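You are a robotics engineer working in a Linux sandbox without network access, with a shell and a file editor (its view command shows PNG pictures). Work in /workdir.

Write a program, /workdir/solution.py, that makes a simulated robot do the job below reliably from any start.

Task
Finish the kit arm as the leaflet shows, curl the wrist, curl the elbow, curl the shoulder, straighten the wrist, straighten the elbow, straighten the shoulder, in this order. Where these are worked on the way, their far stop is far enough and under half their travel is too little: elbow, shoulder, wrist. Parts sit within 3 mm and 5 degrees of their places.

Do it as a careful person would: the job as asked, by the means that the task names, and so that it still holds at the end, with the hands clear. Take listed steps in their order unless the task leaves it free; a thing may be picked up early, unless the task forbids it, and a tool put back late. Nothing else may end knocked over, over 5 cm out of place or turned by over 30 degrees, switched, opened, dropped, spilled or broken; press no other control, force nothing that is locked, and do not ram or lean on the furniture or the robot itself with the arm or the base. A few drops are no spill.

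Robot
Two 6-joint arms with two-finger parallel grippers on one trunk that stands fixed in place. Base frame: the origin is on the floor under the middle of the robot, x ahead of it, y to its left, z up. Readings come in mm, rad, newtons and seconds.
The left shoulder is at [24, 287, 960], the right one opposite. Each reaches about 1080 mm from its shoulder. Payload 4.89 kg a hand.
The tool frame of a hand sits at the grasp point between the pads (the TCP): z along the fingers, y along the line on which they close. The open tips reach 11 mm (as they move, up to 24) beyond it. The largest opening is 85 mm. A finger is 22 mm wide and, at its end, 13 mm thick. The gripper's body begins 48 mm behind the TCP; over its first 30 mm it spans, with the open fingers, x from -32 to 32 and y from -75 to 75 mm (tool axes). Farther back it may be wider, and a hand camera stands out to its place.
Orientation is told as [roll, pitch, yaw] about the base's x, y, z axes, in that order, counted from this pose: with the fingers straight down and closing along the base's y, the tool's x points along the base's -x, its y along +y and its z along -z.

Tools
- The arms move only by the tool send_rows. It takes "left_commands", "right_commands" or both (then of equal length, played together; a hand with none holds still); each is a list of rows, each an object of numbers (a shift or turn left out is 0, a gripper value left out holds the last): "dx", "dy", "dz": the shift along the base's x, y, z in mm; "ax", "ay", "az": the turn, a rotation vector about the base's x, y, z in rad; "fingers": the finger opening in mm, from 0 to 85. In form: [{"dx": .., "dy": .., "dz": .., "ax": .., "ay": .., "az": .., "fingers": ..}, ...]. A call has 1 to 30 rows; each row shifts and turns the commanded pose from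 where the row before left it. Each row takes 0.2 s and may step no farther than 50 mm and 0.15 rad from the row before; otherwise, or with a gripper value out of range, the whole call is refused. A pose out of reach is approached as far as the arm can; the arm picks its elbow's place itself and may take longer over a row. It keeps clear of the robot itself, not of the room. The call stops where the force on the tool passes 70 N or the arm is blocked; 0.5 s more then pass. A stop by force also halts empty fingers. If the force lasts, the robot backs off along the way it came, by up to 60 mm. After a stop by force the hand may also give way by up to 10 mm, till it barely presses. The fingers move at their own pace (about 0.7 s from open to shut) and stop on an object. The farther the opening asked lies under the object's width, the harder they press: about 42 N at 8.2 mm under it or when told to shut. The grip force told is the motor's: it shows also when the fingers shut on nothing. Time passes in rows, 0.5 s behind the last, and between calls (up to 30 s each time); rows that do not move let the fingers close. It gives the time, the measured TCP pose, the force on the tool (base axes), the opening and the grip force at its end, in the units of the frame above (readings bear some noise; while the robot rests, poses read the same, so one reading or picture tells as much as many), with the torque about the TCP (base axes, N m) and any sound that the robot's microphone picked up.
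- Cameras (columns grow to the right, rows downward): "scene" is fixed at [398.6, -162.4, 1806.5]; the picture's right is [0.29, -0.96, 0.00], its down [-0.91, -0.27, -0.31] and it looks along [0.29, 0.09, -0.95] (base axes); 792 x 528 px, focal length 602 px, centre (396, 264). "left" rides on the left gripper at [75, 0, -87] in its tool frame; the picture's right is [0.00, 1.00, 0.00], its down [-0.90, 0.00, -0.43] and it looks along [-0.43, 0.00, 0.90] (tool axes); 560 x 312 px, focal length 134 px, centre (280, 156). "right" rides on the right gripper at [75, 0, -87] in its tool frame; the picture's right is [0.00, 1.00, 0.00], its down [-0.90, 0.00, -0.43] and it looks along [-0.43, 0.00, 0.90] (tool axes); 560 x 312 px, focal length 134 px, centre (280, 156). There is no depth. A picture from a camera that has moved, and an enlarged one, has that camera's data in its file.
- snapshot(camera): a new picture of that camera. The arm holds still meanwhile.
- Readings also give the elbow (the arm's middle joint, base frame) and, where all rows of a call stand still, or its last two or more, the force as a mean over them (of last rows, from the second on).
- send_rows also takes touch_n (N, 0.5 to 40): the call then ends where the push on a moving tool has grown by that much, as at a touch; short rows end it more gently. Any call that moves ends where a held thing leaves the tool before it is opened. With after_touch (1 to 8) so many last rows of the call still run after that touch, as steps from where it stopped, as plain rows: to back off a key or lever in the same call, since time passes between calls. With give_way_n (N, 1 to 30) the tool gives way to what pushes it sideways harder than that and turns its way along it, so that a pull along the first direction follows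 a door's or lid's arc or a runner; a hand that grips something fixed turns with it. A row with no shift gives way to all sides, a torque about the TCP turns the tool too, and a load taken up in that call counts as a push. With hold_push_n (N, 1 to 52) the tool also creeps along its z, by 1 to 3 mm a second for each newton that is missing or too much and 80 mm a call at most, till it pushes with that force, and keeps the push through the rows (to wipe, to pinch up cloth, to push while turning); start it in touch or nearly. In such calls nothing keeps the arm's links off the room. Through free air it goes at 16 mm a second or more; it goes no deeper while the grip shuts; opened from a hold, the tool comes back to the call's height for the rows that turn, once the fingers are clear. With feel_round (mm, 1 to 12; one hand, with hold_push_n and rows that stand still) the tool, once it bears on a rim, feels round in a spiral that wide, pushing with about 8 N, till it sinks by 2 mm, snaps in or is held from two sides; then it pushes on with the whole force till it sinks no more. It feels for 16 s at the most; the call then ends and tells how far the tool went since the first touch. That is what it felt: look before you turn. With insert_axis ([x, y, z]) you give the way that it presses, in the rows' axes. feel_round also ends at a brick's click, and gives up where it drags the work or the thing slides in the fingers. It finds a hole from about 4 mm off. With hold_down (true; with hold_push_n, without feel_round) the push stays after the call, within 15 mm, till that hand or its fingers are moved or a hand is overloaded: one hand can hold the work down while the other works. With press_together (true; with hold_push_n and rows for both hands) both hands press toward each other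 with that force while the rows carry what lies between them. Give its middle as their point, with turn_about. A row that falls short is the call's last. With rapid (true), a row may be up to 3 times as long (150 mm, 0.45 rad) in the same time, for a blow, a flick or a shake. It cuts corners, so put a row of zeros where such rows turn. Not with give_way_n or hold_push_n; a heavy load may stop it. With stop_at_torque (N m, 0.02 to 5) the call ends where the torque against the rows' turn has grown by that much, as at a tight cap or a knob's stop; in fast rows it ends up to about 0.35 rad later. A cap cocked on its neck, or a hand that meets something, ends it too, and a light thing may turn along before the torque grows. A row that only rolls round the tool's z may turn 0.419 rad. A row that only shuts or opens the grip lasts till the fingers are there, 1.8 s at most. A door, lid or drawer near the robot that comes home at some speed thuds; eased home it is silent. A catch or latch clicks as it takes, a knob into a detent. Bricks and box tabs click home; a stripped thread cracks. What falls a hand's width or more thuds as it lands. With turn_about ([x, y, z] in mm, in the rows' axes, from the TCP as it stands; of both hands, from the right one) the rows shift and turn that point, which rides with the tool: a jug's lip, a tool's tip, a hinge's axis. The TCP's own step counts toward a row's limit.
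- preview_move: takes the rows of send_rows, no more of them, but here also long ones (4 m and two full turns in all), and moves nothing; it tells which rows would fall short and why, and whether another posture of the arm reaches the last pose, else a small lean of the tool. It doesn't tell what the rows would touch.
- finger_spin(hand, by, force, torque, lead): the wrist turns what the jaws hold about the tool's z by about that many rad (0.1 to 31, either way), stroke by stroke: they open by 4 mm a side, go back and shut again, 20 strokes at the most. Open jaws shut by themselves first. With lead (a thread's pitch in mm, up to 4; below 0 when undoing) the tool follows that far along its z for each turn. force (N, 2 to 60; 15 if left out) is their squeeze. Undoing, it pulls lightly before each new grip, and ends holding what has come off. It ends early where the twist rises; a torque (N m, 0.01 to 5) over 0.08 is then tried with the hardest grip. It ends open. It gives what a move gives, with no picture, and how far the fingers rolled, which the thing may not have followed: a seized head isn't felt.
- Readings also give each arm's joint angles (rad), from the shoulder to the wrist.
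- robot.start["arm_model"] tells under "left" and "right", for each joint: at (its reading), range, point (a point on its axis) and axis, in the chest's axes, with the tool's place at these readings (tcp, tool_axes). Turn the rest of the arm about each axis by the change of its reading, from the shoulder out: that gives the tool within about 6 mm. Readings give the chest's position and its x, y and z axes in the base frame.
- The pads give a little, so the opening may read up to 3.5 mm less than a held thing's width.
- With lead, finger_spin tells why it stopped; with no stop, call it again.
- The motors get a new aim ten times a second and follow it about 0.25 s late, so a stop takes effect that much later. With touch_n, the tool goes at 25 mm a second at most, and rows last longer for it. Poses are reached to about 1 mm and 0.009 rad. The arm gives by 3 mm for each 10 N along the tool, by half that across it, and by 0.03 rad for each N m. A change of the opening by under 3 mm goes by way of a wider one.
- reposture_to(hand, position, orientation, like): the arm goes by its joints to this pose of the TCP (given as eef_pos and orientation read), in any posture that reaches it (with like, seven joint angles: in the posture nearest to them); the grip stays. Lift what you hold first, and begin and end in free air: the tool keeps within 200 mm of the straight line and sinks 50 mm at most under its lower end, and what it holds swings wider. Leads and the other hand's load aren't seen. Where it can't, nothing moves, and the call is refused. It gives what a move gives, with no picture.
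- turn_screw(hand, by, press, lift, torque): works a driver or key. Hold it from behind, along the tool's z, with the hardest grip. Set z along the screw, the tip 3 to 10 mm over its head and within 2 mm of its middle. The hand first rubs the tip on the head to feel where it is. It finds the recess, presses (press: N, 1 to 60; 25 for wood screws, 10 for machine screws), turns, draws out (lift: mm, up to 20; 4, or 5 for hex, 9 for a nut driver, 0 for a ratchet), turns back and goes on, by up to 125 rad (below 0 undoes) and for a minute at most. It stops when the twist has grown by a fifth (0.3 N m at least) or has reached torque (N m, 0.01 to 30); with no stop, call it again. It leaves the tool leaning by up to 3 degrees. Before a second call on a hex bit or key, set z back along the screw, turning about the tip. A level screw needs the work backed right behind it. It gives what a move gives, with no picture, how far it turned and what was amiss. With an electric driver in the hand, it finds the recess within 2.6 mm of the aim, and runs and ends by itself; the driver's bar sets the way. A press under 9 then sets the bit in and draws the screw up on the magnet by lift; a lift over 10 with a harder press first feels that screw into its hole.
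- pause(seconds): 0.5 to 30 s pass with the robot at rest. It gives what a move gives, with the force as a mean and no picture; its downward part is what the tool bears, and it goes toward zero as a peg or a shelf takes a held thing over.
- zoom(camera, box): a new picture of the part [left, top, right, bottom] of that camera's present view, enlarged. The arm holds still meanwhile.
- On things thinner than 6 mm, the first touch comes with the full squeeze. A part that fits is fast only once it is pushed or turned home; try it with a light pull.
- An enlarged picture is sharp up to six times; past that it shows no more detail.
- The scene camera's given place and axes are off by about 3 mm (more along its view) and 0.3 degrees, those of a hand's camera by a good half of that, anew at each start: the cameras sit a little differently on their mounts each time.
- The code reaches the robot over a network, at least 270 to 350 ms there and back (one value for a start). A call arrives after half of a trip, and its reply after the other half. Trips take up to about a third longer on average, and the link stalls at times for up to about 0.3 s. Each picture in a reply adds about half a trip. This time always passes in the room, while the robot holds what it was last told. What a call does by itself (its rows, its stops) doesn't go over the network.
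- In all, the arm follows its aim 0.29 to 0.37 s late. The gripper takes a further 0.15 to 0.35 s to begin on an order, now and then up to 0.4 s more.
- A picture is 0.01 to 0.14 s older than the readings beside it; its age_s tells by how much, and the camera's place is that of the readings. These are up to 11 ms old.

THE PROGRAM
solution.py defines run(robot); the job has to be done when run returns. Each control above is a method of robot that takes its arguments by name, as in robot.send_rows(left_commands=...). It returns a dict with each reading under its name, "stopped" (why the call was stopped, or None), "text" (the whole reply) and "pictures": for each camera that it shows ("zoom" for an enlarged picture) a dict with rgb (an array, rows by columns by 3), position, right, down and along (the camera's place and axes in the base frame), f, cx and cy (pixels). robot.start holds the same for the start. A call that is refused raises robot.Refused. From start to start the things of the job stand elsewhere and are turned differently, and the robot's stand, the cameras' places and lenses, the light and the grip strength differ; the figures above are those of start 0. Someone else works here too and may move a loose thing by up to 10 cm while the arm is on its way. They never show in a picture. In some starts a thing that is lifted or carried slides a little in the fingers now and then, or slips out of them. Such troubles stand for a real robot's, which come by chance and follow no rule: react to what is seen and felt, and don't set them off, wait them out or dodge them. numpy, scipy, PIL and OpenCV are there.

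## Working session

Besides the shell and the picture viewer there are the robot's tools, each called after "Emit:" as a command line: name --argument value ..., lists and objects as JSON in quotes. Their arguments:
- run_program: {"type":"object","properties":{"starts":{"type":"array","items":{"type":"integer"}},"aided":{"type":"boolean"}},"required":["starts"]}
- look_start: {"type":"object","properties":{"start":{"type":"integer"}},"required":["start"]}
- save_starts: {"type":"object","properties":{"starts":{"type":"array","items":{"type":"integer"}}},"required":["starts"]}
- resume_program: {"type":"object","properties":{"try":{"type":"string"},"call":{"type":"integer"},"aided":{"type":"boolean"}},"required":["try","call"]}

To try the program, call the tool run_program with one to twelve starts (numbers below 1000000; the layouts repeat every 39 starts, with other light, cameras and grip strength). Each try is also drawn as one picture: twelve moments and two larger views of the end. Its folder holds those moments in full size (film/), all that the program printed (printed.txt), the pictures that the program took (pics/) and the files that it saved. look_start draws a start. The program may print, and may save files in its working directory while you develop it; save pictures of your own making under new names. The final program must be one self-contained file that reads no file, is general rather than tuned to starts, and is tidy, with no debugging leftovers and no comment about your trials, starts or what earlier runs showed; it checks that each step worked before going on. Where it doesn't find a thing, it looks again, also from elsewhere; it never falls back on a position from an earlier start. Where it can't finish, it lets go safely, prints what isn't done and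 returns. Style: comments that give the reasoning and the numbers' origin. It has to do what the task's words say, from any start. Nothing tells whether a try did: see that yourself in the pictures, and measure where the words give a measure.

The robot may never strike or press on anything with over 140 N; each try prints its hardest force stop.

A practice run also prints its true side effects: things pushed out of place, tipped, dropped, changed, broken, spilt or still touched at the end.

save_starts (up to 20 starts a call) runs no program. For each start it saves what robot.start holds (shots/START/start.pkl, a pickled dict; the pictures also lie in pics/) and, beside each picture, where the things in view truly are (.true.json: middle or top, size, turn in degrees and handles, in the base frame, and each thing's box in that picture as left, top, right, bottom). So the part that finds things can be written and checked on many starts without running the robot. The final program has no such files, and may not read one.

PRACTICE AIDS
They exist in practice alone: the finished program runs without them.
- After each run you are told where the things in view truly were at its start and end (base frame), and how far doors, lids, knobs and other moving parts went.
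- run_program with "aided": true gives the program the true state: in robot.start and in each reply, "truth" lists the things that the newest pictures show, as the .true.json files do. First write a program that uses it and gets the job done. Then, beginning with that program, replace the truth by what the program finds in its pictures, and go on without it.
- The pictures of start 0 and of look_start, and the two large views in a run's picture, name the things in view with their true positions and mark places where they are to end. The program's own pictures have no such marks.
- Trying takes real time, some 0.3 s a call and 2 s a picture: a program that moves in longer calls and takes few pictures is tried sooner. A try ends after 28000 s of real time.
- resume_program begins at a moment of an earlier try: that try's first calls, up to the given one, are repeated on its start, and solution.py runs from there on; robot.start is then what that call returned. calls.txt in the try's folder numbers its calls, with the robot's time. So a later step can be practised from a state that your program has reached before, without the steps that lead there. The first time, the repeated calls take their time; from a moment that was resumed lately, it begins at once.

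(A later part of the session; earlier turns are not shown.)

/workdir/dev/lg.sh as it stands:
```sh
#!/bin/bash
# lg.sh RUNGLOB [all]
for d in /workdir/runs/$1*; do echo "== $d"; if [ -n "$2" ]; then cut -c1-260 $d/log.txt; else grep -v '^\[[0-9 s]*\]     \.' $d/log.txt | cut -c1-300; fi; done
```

Emit:
run_program --starts '[195,196,199,201,202,203,204,208,211,213]' --aided true

```text
start 195: the program ran to its end; ended at 689 s after 306 calls; force stops 0; side effects: none; picture: runs/023_start195/film.png
truly, at the start (base frame, mm): green battery pack middle [650.0, -1.0, 751.0], turned -94.0 degrees; black servo board middle [730.0, 170.0, 751.0], turned -177.0 degrees; red receiver stick middle [682.0, -90.0, 750.0], turned 164.0 degrees; purple claw servo middle [633.0, -192.0, 758.0], turned 113.0 degrees; white claw middle [710.0, 16.0, 768.0], turned -79.0 degrees; wrist middle [808.0, -50.0, 997.0], turned to 0.0 degrees (shut 0.0, open 50.0); elbow middle [808.0, -50.0, 948.0], turned to 0.0 degrees (shut 0.0, open 80.0); shoulder middle [808.0, -50.0, 872.0], turned to 0.0 degrees (shut 0.0, open 30.0); black bump stop middle [653.0, 241.0, 750.0], turned -90.0 degrees; flanged rod bearing middle [713.0, 241.0, 760.0], turned -90.0 degrees
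truly, at the end (base frame, mm): green battery pack middle [848.0, 56.0, 757.0], turned -90.0 degrees; black servo board middle [773.0, 55.0, 763.0], turned -90.0 degrees; red receiver stick middle [773.0, 49.0, 775.0], turned -90.0 degrees; purple claw servo middle [808.0, -54.0, 1015.0], turned 91.0 degrees; white claw middle [808.0, -55.0, 1043.0], turned -90.0 degrees; wrist middle [808.0, -53.0, 997.0], turned to 0.8 degrees (shut 0.0, open 50.0); elbow middle [808.0, -51.0, 948.0], turned to 1.8 degrees (shut 0.0, open 80.0); shoulder middle [808.0, -50.0, 872.0], turned to 0.0 degrees (shut 0.0, open 30.0)
truly, parts that move: wrist turns from 0 (shut) to 50 (open) degrees: 0 at the start, 0 to 50 on the way, 0.8 at the end; elbow turns from 0 (shut) to 80 (open) degrees: 0 at the start, 0 to 80 on the way, 1.8 at the end; shoulder turns from 0 (shut) to 30 (open) degrees: 0 at the start, 0 to 30 on the way, 0 at the end
the right hand was stopped: test drop
done

start 196: the program ran to its end; ended at 788 s after 344 calls; force stops 0; side effects: none; picture: runs/023_start196/film.png
truly, at the start (base frame, mm): green battery pack middle [636.0, 168.0, 751.0], turned -90.0 degrees; black servo board middle [479.0, 3.0, 751.0], turned -140.0 degrees; red receiver stick middle [474.0, -205.0, 751.0], turned -14.0 degrees; purple claw servo middle [378.0, -66.0, 758.0], turned 139.0 degrees; white claw middle [441.0, -61.0, 768.0], turned -153.0 degrees; wrist middle [571.0, -76.0, 997.0], turned to 0.0 degrees (shut 0.0, open 50.0); elbow middle [571.0, -76.0, 948.0], turned to 0.0 degrees (shut 0.0, open 80.0); shoulder middle [571.0, -76.0, 872.0], turned to 0.0 degrees (shut 0.0, open 30.0); kit arm leaflet middle [756.0, -191.0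, 875.0], turned -137.0 degrees; black bump stop middle [668.0, 239.0, 750.0], turned -135.0 degrees; flanged rod bearing middle [710.0, 196.0, 760.0], turned -135.0 degrees
truly, at the end (base frame, mm): green battery pack middle [674.0, -30.0, 757.0], turned 46.0 degrees; black servo board middle [621.0, 23.0, 763.0], turned -135.0 degrees; red receiver stick middle [617.0, 19.0, 775.0], turned -135.0 degrees; purple claw servo middle [569.0, -78.0, 1015.0], turned -134.0 degrees; white claw middle [569.0, -79.0, 1043.0], turned 45.0 degrees; wrist middle [570.0, -78.0, 997.0], turned to 1.0 degrees (shut 0.0, open 50.0); elbow middle [570.0, -77.0, 948.0], turned to 0.1 degrees (shut 0.0, open 80.0); shoulder middle [571.0, -77.0, 872.0], turned to 0.6 degrees (shut 0.0, open 30.0)
truly, parts that move: wrist turns from 0 (shut) to 50 (open) degrees: 0 at the start, 0 to 50 on the way, 1 at the end; elbow turns from 0 (shut) to 80 (open) degrees: 0 at the start, 0 to 80 on the way, 0.1 at the end; shoulder turns from 0 (shut) to 30 (open) degrees: 0 at the start, 0 to 30 on the way, 0.6 at the end
the left hand was stopped: test drop
the battery is no longer where it was
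the left hand was stopped: test drop
the left hand was stopped: test drop
done

start 199: the program crashed; ended at 386 s after 139 calls; force stops 0; side effects: none; picture: runs/023_start199/film.png
truly, at the start (base frame, mm): green battery pack middle [912.0, 84.0, 751.0], turned -20.0 degrees; black servo board middle [691.0, -53.0, 751.0], turned 63.0 degrees; red receiver stick middle [857.0, 165.0, 750.0], turned -94.0 degrees; purple claw servo middle [734.0, 8.0, 758.0], turned 129.0 degrees; white claw middle [737.0, -196.0, 769.0], turned 167.0 degrees; wrist middle [819.0, -112.0, 997.0], turned to 0.0 degrees (shut 0.0, open 50.0); elbow middle [819.0, -112.0, 948.0], turned to 0.0 degrees (shut 0.0, open 80.0); shoulder middle [819.0, -112.0, 872.0], turned to 0.0 degrees (shut 0.0, open 30.0)
truly, at the end (base frame, mm): green battery pack middle [610.0, -109.0, 751.0], turned -45.0 degrees; black servo board middle [691.0, -53.0, 751.0], turned 63.0 degrees; red receiver stick middle [857.0, 165.0, 750.0], turned -94.0 degrees; purple claw servo middle [734.0, 8.0, 758.0], turned 129.0 degrees; white claw middle [737.0, -196.0, 769.0], turned 167.0 degrees; wrist middle [819.0, -112.0, 997.0], turned to 0.0 degrees (shut 0.0, open 50.0); elbow middle [819.0, -112.0, 948.0], turned to 0.0 degrees (shut 0.0, open 80.0); shoulder middle [819.0, -112.0, 872.0], turned to 0.0 degrees (shut 0.0, open 30.0); black bump stop middle [915.0, 203.0, 750.0], turned -135.0 degrees; kit arm leaflet middle [980.0, -241.0, 875.0], turned -135.0 degrees
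truly, parts that move: wrist turns from 0 (shut) to 50 (open) degrees: 0 at the start, 0 to 0 on the way, 0 at the end; elbow turns from 0 (shut) to 80 (open) degrees: 0 at the start, 0 to 0 on the way, 0 at the end; shoulder turns from 0 (shut) to 30 (open) degrees: 0 at the start, 0 to 0 on the way, 0 at the end
the left hand was stopped: test drop
Traceback (most recent call last):
  File "solution.py", line 1911, in run
    try: _run(Spy(robot))
         ~~~~^^^^^^^^^^^^
  File "solution.py", line 1769, in run
    step()
    ~~~~^^
  File "solution.py", line 1753, in work
    self.assemble()
    ~~~~~~~~~~~~~^^
  File "solution.py", line 1694, in assemble
    self.advance(part)
    ~~~~~~~~~~~~^^^^^^
  File "solution.py", line 1662, in advance
    grip, goal, seat = self.approach(part)
                       ~~~~~~~~~~~~~^^^^^^
  File "solution.py", line 1498, in approach
    if not self.confirm(part):
           ~~~~~~~~~~~~^^^^^^
  File "solution.py", line 1848, in g
    r=f(s,*a,**k); return r
  File "solution.py", line 1391, in confirm
    _, found = self.search(part, views, area, [lying(part.shape, before)], floor=floor)[0]
               ~~~~~~~~~~~^^^^^^^^^^^^^^^^^^^^^^^^^^^^^^^^^^^^^^^^^^^^^^^^^^^^^^^^^^^^^
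  File "solution.py", line 1839, in search
    t=time.time(); r=_search(s,part,views,area,rests,*a,**k)
                     ~~~~~~~^^^^^^^^^^^^^^^^^^^^^^^^^^^^^^^^
  File "solution.py", line 1268, in search
    for score, pose in scan(views, frame, area, part.shape, rests, part.colour, others)[:keep]:
                       ~~~~^^^^^^^^^^^^^^^^^^^^^^^^^^^^^^^^^^^^^^^^^^^^^^^^^^^^^^^^^^^^
  File "solution.py", line 536, in scan
    layers = np.pad(layers, ((0, 0), (0, tiles[0]), (0, tiles[1])))
ValueError: index can't contain negative values

start 201: the program ran to its end; ended at 792 s after 309 calls; force stops 0; side effects: none; picture: runs/023_start201/film.png
truly, at the start (base frame, mm): green battery pack middle [657.0, 48.0, 751.0], turned -145.0 degrees; black servo board middle [833.0, 87.0, 751.0], turned 30.0 degrees; red receiver stick middle [562.0, -133.0, 750.0], turned 12.0 degrees; purple claw servo middle [506.0, -127.0, 758.0], turned -127.0 degrees; white claw middle [598.0, -218.0, 769.0], turned 36.0 degrees; wrist middle [748.0, -112.0, 997.0], turned to 0.0 degrees (shut 0.0, open 50.0); elbow middle [748.0, -112.0, 948.0], turned to 0.0 degrees (shut 0.0, open 80.0); shoulder middle [748.0, -112.0, 872.0], turned to 0.0 degrees (shut 0.0, open 30.0)
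truly, at the end (base frame, mm): green battery pack middle [851.0, -66.0, 757.0], turned 44.0 degrees; black servo board middle [798.0, -13.0, 763.0], turned -135.0 degrees; red receiver stick middle [793.0, -17.0, 775.0], turned 45.0 degrees; purple claw servo middle [748.0, -112.0, 1015.0], turned 45.0 degrees; white claw middle [747.0, -113.0, 1043.0], turned -135.0 degrees; wrist middle [748.0, -112.0, 997.0], turned to 0.8 degrees (shut 0.0, open 50.0); elbow middle [748.0, -112.0, 948.0], turned to 0.1 degrees (shut 0.0, open 80.0); shoulder middle [748.0, -112.0, 872.0], turned to 0.0 degrees (shut 0.0, open 30.0)
truly, parts that move: wrist turns from 0 (shut) to 50 (open) degrees: 0 at the start, 0 to 50 on the way, 0.8 at the end; elbow turns from 0 (shut) to 80 (open) degrees: 0 at the start, 0 to 80 on the way, 0.1 at the end; shoulder turns from 0 (shut) to 30 (open) degrees: 0 at the start, 0 to 30 on the way, 0 at the end
the left hand was stopped: test drop
the left hand was stopped: test drop
the left hand was stopped: test drop
done

start 202: the program ran to its end; ended at 937 s after 383 calls; force stops 0; side effects: none; picture: runs/023_start202/film.png
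truly, at the start (base frame, mm): green battery pack middle [653.0, 132.0, 751.0], turned -140.0 degrees; black servo board middle [713.0, 68.0, 751.0], turned 52.0 degrees; red receiver stick middle [521.0, -110.0, 750.0], turned -66.0 degrees; purple claw servo middle [495.0, -38.0, 758.0], turned 68.0 degrees; white claw middle [577.0, -72.0, 768.0], turned 22.0 degrees; wrist middle [748.0, -41.0, 997.0], turned to 0.0 degrees (shut 0.0, open 50.0); elbow middle [748.0, -41.0, 948.0], turned to 0.0 degrees (shut 0.0, open 80.0); shoulder middle [748.0, -41.0, 872.0], turned to 0.0 degrees (shut 0.0, open 30.0)
truly, at the end (base frame, mm): green battery pack middle [851.0, 5.0, 757.0], turned 45.0 degrees; black servo board middle [798.0, 58.0, 763.0], turned -135.0 degrees; red receiver stick middle [794.0, 54.0, 775.0], turned -135.0 degrees; purple claw servo middle [748.0, -42.0, 1015.0], turned -135.0 degrees; white claw middle [747.0, -42.0, 1043.0], turned 45.0 degrees; wrist middle [748.0, -41.0, 997.0], turned to 0.9 degrees (shut 0.0, open 50.0); elbow middle [748.0, -41.0, 948.0], turned to 0.1 degrees (shut 0.0, open 80.0); shoulder middle [748.0, -41.0, 872.0], turned to -0.0 degrees (shut 0.0, open 30.0)
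truly, parts that move: wrist turns from 0 (shut) to 50 (open) degrees: 0 at the start, 0 to 50 on the way, 0.9 at the end; elbow turns from 0 (shut) to 80 (open) degrees: 0 at the start, 0 to 80 on the way, 0.1 at the end; shoulder turns from 0 (shut) to 30 (open) degrees: 0 at the start, 0 to 30 on the way, -0 at the end
the left hand was stopped: test drop
the left hand was stopped: test drop
the left hand was stopped: stopped in row 7 (left hand): the held thing left the tool; the commanded pose is now the measured one
the left hand was stopped: test drop
the left hand fell short of its aim
done

start 203: the program ran to its end; ended at 617 s after 266 calls; force stops 0; side effects: none; picture: runs/023_start203/film.png
truly, at the start (base frame, mm): green battery pack middle [540.0, 181.0, 751.0], turned -46.0 degrees; black servo board middle [663.0, 255.0, 751.0], turned 110.0 degrees; red receiver stick middle [517.0, -84.0, 751.0], turned 170.0 degrees; purple claw servo middle [474.0, 118.0, 758.0], turned -166.0 degrees; white claw middle [419.0, 45.0, 768.0], turned -177.0 degrees; wrist middle [607.0, 30.0, 997.0], turned to 0.0 degrees (shut 0.0, open 50.0); elbow middle [607.0, 30.0, 948.0], turned to 0.0 degrees (shut 0.0, open 80.0); shoulder middle [607.0, 30.0, 872.0], turned to 0.0 degrees (shut 0.0, open 30.0)
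truly, at the end (base frame, mm): green battery pack middle [709.0, 75.0, 757.0], turned 45.0 degrees; black servo board middle [656.0, 129.0, 763.0], turned -135.0 degrees; red receiver stick middle [652.0, 125.0, 774.0], turned 45.0 degrees; purple claw servo middle [606.0, 29.0, 1015.0], turned 45.0 degrees; white claw middle [606.0, 29.0, 1043.0], turned 45.0 degrees; wrist middle [606.0, 29.0, 997.0], turned to 1.1 degrees (shut 0.0, open 50.0); elbow middle [607.0, 30.0, 948.0], turned to 0.1 degrees (shut 0.0, open 80.0); shoulder middle [607.0, 30.0, 872.0], turned to 0.0 degrees (shut 0.0, open 30.0)
truly, parts that move: wrist turns from 0 (shut) to 50 (open) degrees: 0 at the start, 0 to 50 on the way, 1.1 at the end; elbow turns from 0 (shut) to 80 (open) degrees: 0 at the start, 0 to 80 on the way, 0.1 at the end; shoulder turns from 0 (shut) to 30 (open) degrees: 0 at the start, 0 to 30 on the way, 0 at the end
the left hand was stopped: test drop
done

start 204: the program ran to its end; ended at 689 s after 307 calls; force stops 0; side effects: none; picture: runs/023_start204/film.png
truly, at the start (base frame, mm): green battery pack middle [404.0, -58.0, 751.0], turned -58.0 degrees; black servo board middle [442.0, 219.0, 751.0], turned 65.0 degrees; red receiver stick middle [411.0, -184.0, 750.0], turned 122.0 degrees; purple claw servo middle [390.0, -248.0, 758.0], turned 101.0 degrees; white claw middle [478.0, -112.0, 768.0], turned -89.0 degrees; wrist middle [558.0, 0.0, 997.0], turned to 0.0 degrees (shut 0.0, open 50.0); elbow middle [558.0, 0.0, 948.0], turned to 0.0 degrees (shut 0.0, open 80.0); shoulder middle [558.0, 0.0, 872.0], turned to 0.0 degrees (shut 0.0, open 30.0)
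truly, at the end (base frame, mm): green battery pack middle [598.0, 105.0, 757.0], turned -90.0 degrees; black servo board middle [523.0, 105.0, 763.0], turned -90.0 degrees; red receiver stick middle [523.0, 99.0, 775.0], turned 90.0 degrees; purple claw servo middle [558.0, -3.0, 1015.0], turned 90.0 degrees; white claw middle [558.0, -4.0, 1043.0], turned -90.0 degrees; wrist middle [558.0, -3.0, 997.0], turned to 1.1 degrees (shut 0.0, open 50.0); elbow middle [558.0, -2.0, 948.0], turned to 0.1 degrees (shut 0.0, open 80.0); shoulder middle [558.0, -1.0, 872.0], turned to 0.8 degrees (shut 0.0, open 30.0)
truly, parts that move: wrist turns from 0 (shut) to 50 (open) degrees: 0 at the start, 0 to 50 on the way, 1.1 at the end; elbow turns from 0 (shut) to 80 (open) degrees: 0 at the start, 0 to 80 on the way, 0.1 at the end; shoulder turns from 0 (shut) to 30 (open) degrees: 0 at the start, 0 to 30 on the way, 0.8 at the end
the left hand was stopped: test drop
done

start 208: the program ran to its end; ended at 729 s after 296 calls; force stops 0; side effects: none; picture: runs/023_start208/film.png
truly, at the start (base frame, mm): green battery pack middle [676.0, 93.0, 751.0], turned 112.0 degrees; black servo board middle [895.0, 129.0, 751.0], turned 141.0 degrees; red receiver stick middle [622.0, -205.0, 751.0], turned -17.0 degrees; purple claw servo middle [637.0, 27.0, 758.0], turned -73.0 degrees; white claw middle [537.0, -13.0, 768.0], turned 48.0 degrees; wrist middle [748.0, -41.0, 997.0], turned to 0.0 degrees (shut 0.0, open 50.0); elbow middle [748.0, -41.0, 948.0], turned to 0.0 degrees (shut 0.0, open 80.0); shoulder middle [748.0, -41.0, 872.0], turned to 0.0 degrees (shut 0.0, open 30.0)
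truly, at the end (base frame, mm): green battery pack middle [851.0, 5.0, 757.0], turned -135.0 degrees; black servo board middle [798.0, 58.0, 763.0], turned -135.0 degrees; red receiver stick middle [794.0, 54.0, 774.0], turned -135.0 degrees; purple claw servo middle [748.0, -42.0, 1015.0], turned 45.0 degrees; white claw middle [747.0, -42.0, 1043.0], turned 45.0 degrees; wrist middle [748.0, -41.0, 997.0], turned to 0.9 degrees (shut 0.0, open 50.0); elbow middle [748.0, -41.0, 948.0], turned to 0.1 degrees (shut 0.0, open 80.0); shoulder middle [748.0, -41.0, 872.0], turned to 0.0 degrees (shut 0.0, open 30.0)
truly, parts that move: wrist turns from 0 (shut) to 50 (open) degrees: 0 at the start, 0 to 50 on the way, 0.9 at the end; elbow turns from 0 (shut) to 80 (open) degrees: 0 at the start, 0 to 80 on the way, 0.1 at the end; shoulder turns from 0 (shut) to 30 (open) degrees: 0 at the start, 0 to 30 on the way, 0 at the end
the left hand was stopped: test drop
the left hand was stopped: test drop
the left hand was stopped: test drop
done

start 211: the program ran to its end; ended at 401 s after 144 calls; force stops 0; side effects: none; picture: runs/023_start211/film.png
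truly, at the start (base frame, mm): green battery pack middle [610.0, -59.0, 751.0], turned 16.0 degrees; black servo board middle [866.0, 200.0, 751.0], turned -95.0 degrees; red receiver stick middle [692.0, 7.0, 750.0], turned 99.0 degrees; purple claw servo middle [753.0, 18.0, 758.0], turned 36.0 degrees; white claw middle [782.0, 141.0, 768.0], turned 58.0 degrees; wrist middle [819.0, -41.0, 997.0], turned to 0.0 degrees (shut 0.0, open 50.0); elbow middle [819.0, -41.0, 948.0], turned to 0.0 degrees (shut 0.0, open 80.0); shoulder middle [819.0, -41.0, 872.0], turned to 0.0 degrees (shut 0.0, open 30.0)
truly, at the end (base frame, mm): green battery pack middle [921.0, 5.0, 757.0], turned 45.0 degrees; black servo board middle [868.0, 58.0, 763.0], turned -135.0 degrees; red receiver stick middle [777.0, 41.0, 750.0], turned -132.0 degrees; purple claw servo middle [753.0, 18.0, 758.0], turned 36.0 degrees; white claw middle [782.0, 141.0, 768.0], turned 58.0 degrees; wrist middle [819.0, -41.0, 997.0], turned to 0.0 degrees (shut 0.0, open 50.0); elbow middle [819.0, -41.0, 948.0], turned to 0.0 degrees (shut 0.0, open 80.0); shoulder middle [819.0, -41.0, 872.0], turned to 0.0 degrees (shut 0.0, open 30.0)
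truly, parts that move: wrist turns from 0 (shut) to 50 (open) degrees: 0 at the start, 0 to 0 on the way, 0 at the end; elbow turns from 0 (shut) to 80 (open) degrees: 0 at the start, 0 to 0 on the way, 0 at the end; shoulder turns from 0 (shut) to 30 (open) degrees: 0 at the start, 0 to 0 on the way, 0 at the end
the left hand was stopped: test drop
there is no way to grip the receiver
there is no way to grip the receiver
there is no way to grip the receiver
there is no way to grip the receiver
there is no way to grip the receiver
stopped: the kit could not be finished
not done: fit the receiver, fit the claw servo, fit the claw, curl the wrist, curl the elbow, curl the shoulder, straighten the wrist, straighten the elbow, straighten the shoulder

start 213: the program ran to its end; ended at 977 s after 403 calls; force stops 0; side effects: none; picture: runs/023_start213/film.png
truly, at the start (base frame, mm): green battery pack middle [476.0, 25.0, 751.0], turned 17.0 degrees; black servo board middle [653.0, 167.0, 751.0], turned -129.0 degrees; red receiver stick middle [540.0, 123.0, 750.0], turned -32.0 degrees; purple claw servo middle [488.0, -105.0, 759.0], turned 0.0 degrees; white claw middle [393.0, -76.0, 768.0], turned -108.0 degrees; wrist middle [607.0, -41.0, 997.0], turned to 0.0 degrees (shut 0.0, open 50.0); elbow middle [607.0, -41.0, 948.0], turned to 0.0 degrees (shut 0.0, open 80.0); shoulder middle [607.0, -41.0, 872.0], turned to 0.0 degrees (shut 0.0, open 30.0)
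truly, at the end (base frame, mm): green battery pack middle [709.0, 5.0, 757.0], turned 45.0 degrees; black servo board middle [656.0, 58.0, 763.0], turned -135.0 degrees; red receiver stick middle [652.0, 54.0, 774.0], turned -135.0 degrees; purple claw servo middle [604.0, -44.0, 1015.0], turned -135.0 degrees; white claw middle [603.0, -44.0, 1043.0], turned -135.0 degrees; wrist middle [605.0, -43.0, 997.0], turned to 0.9 degrees (shut 0.0, open 50.0); elbow middle [606.0, -42.0, 948.0], turned to 1.6 degrees (shut 0.0, open 80.0); shoulder middle [607.0, -41.0, 872.0], turned to 0.0 degrees (shut 0.0, open 30.0)
truly, parts that move: wrist turns from 0 (shut) to 50 (open) degrees: 0 at the start, 0 to 50 on the way, 0.9 at the end; elbow turns from 0 (shut) to 80 (open) degrees: 0 at the start, 0 to 80 on the way, 1.6 at the end; shoulder turns from 0 (shut) to 30 (open) degrees: 0 at the start, 0 to 30 on the way, 0 at the end
the left hand was stopped: test drop
the left hand was stopped: test drop
the left hand was stopped: test drop
done
```

```bash
cd /workdir; dev/lg.sh 023_start199 | grep -v 'search\|free_hand' | cut -c1-230 | sed -n 1,34p; dev/lg.sh 023_start211 | grep -v 'search\|free_hand' | cut -c1-230 | sed -n 16,40p
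```

```text
== /workdir/runs/023_start199
[5 5s] find_kit ->  kit 815.1 -110.8 742.5 | -0.0 -0.0 -45.0 true [819.0, -112.0, 827.0] cam [ 74.5  -0.3 -87.6] share 0.28 ov0-2 cpu 4
[12 5s] take_stock ->  battery True err [-4.2  0.8  1. ] yaw -0.3 tilt 0/0; servo board True err [-4.2  0.9  0.9] yaw -0.0 tilt 0/0; receiver True err [-4.   1.4  0. ] yaw 0.4 tilt 0/0; claw servo True err [-4.4  0.9  0.5] yaw 0.1
[12 5s] plan battery ->  left w37/49 t[10, 10] h9.2/-0 REGRIP  cpu 3
[21 55s] survey ->  kit 818.8 -112.0 741.7 | -0.0 0.0 -44.9 true [819.0, -112.0, 827.0] cam [ 74.7  -0.3 -88. ] share 0.78 ov9-14 cpu 7
[21 55s] plan battery ->  left w37/49 t[10, 10] h9.2/-0 REGRIP  cpu 2
[23 63s] confirm battery ->  True err [ 0.3 -0.3  0.4] yaw -0.3 tilt 0/0 share 0.70 ov15-15 cpu 1
[29 77s] pick_up battery ->  gap 36.7  cpu 0
[34 90s] set_down battery ->    cpu 0
[34 90s] plan battery ->  left w68/80 t[20, 20] h4.0/0  cpu 1
[36 95s] confirm battery ->  True err [ 0.9 -0.7  0.4] yaw 0.4 tilt 0/0 share 0.77 ov16-16 cpu 1
[41 107s] pick_up battery ->  gap 67.8  cpu 0
[41 107s] TEST DROP battery 5 34 [692. -50. 858.]
[43 113s] PRINT the left hand was stopped: test drop
[54 124s] changed_areas ->  [[691.0, -52.0], [905.0, 82.0]] share 0.77 ov17-22 cpu 0
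[58 140s] inspect battery ->  w 1.8 err [  1.2  -6.9 -12.3] yaw 0.4 tilt 180/0 share 0.31 ov23-24 cpu 11
[62 159s] inspect battery ->  w 3.1 err [ 0.5 -0.8 -0.2] yaw 0.5 tilt 177/0 share 0.33 ov25-26 cpu 11
[66 178s] inspect battery ->  w -1.0 err [183.5  35.3 -18.9] yaw -19.9 tilt 180/0 share 0.15 ov27-28 cpu 11
[114 271s] inspect battery ->  w 0.4 err [188.8 240.8 -18.9] yaw 70.1 tilt 180/0 share 0.42 ov29-30 cpu 11
[114 271s] locate battery ->  err [ 0.5 -0.8 -0.2] yaw 0.5 tilt 177/0 share 0.42 ov17-30 cpu 94
[114 271s] plan battery ->  left w37/49 t[60, 65] h5.8/-8 REGRIP  cpu 14
[116 300s] confirm battery ->  True err [ 0.3  0.1 -0. ] yaw 0.3 tilt 179/0 share 0.50 ov31-31 cpu 1
[119 309s] pick_up battery ->  gap 36.6  cpu 0
[124 324s] set_down battery ->    cpu 0
[129 328s] changed_areas ->  [[607.0, -113.0], [905.0, 82.0]] share 0.50 ov32-35 cpu 0
[133 342s] inspect battery ->  w 3.4 err [ 0.9 -0.1  0.1] yaw 0.1 tilt 180/180 share 0.21 ov36-37 cpu 11
[137 360s] inspect battery ->  w 3.7 err [ 0.5 -1.4  0.3] yaw 0.2 tilt 180/180 share 0.22 ov38-39 cpu 11
[137 360s] locate battery ->  err [ 0.5 -1.4  0.3] yaw 0.2 tilt 180/180 share 0.22 ov32-39 cpu 26
[137 360s] plan battery ->  left w37/49 t[70, 55] h4.6/12 REGRIP  cpu 10
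[139 386s] confirm battery -> FAIL ValueError("index can't contain negative values") None err [ 0.5 -1.4  0.3] yaw 0.2 tilt 180/180 share 0.22 ov40-40 cpu 0
[139 386s] Traceback (most recent call last):
  File "solution.py", line 1911, in run
    try: _run(Spy(robot))
         ~~~~^^^^^^^^^^^^
[60 131s] lower_in servo board ->  True at -0.2 0.5 0.0 | 0.3 0.0 -0.0 catches 1  cpu 0
[63 135s] check_seat servo board left ->  True at 0.0 0.0 0.0 | 0.0 0.0 0.0 err [ 0.3 -0.2  0.1] yaw -0.1 tilt 0/0 ev 0.71 share 0.73 ov20-20 cpu 0
[63 135s] plan receiver ->  left w16/28 t[0, 0] h5.0/0  cpu 1
[65 140s] confirm receiver ->  True err [-0.1  0.2 -1.1] yaw -0.2 tilt 0/0 share 0.81 ov21-21 cpu 1
[71 154s] pick_up receiver ->  gap 16.0  cpu 0
[71 154s] TEST DROP receiver 8 11 [840.  52. 834.]
[73 159s] PRINT the left hand was stopped: test drop
[77 166s] check_seat receiver left ->  False at 1.6 -0.4 -0.5 | -0.8 0.4 0.3 err [85.5 11.5 23.4] yaw -2.7 tilt 1/0 ev 0.71 share 0.28 ov22-22 cpu 0
[81 173s] inspect receiver ->  w -6.1 err [94.7 -8.4 18.1] yaw -2.3 tilt 78/0 share 0.37 ov23-24 cpu 17
[89 195s] changed_areas ->  [[877.0, 49.0], [614.0, -60.0], [869.0, 194.0], [928.0, -0.0], [696.0, 5.0], [780.0, 40.0]] share 0.37 ov25-30 cpu 1
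[93 213s] inspect receiver ->  w 14.7 err [ 0.6  0.1 -1.1] yaw -0.2 tilt 0/0 share 0.44 ov31-32 cpu 14
[93 213s] locate receiver ->  err [ 0.6  0.1 -1.1] yaw -0.2 tilt 0/0 share 0.44 ov22-32 cpu 36
[93 213s] plan receiver -> FAIL Trouble('there is no way to grip the receiver')   cpu 3
[93 213s] PRINT there is no way to grip the receiver
[101 235s] changed_areas ->  [[875.0, 47.0], [614.0, -60.0], [869.0, 194.0], [928.0, 0.0], [696.0, 4.0], [781.0, 40.0]] share 0.44 ov33-38 cpu 1
[105 253s] inspect receiver ->  w 15.0 err [ 0.3 -0.1 -1. ] yaw -0.2 tilt 0/0 share 0.29 ov39-40 cpu 15
[105 253s] locate receiver ->  err [ 0.3 -0.1 -1. ] yaw -0.2 tilt 0/0 share 0.29 ov33-40 cpu 20
[105 253s] plan receiver -> FAIL Trouble('there is no way to grip the receiver')   cpu 2
[105 253s] PRINT there is no way to grip the receiver
[114 278s] changed_areas ->  [[876.0, 48.0], [613.0, -59.0], [869.0, 194.0], [928.0, -0.0], [695.0, 5.0], [781.0, 40.0]] share 0.29 ov41-46 cpu 1
[118 296s] inspect receiver ->  w 15.2 err [ 0.7  0.  -1. ] yaw -0.3 tilt 0/0 share 0.76 ov47-48 cpu 15
[118 296s] locate receiver ->  err [ 0.7  0.  -1. ] yaw -0.3 tilt 0/0 share 0.76 ov41-48 cpu 20
[118 296s] plan receiver -> FAIL Trouble('there is no way to grip the receiver')   cpu 2
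[118 296s] PRINT there is no way to grip the receiver
[126 319s] changed_areas ->  [[876.0, 48.0], [614.0, -60.0], [869.0, 195.0], [928.0, 0.0], [696.0, 4.0], [781.0, 40.0]] share 0.76 ov49-54 cpu 1
```

```bash
cd /workdir; python - <<'EOF'
import cv2,numpy as np
a=[cv2.resize(cv2.imread(f'runs/023_start199/ov_{k:03d}.jpg'),(700,390)) for k in (25,26,31,40)]+[cv2.resize(cv2.imread(f'runs/023_start211/ov_{k:03d}.jpg'),(700,390)) for k in (31,32)]
cv2.imwrite('/tmp/v.png',np.vstack([np.hstack(a[k:k+2]) for k in (0,2,4)]))
EOF
```

```text
(no output)
```

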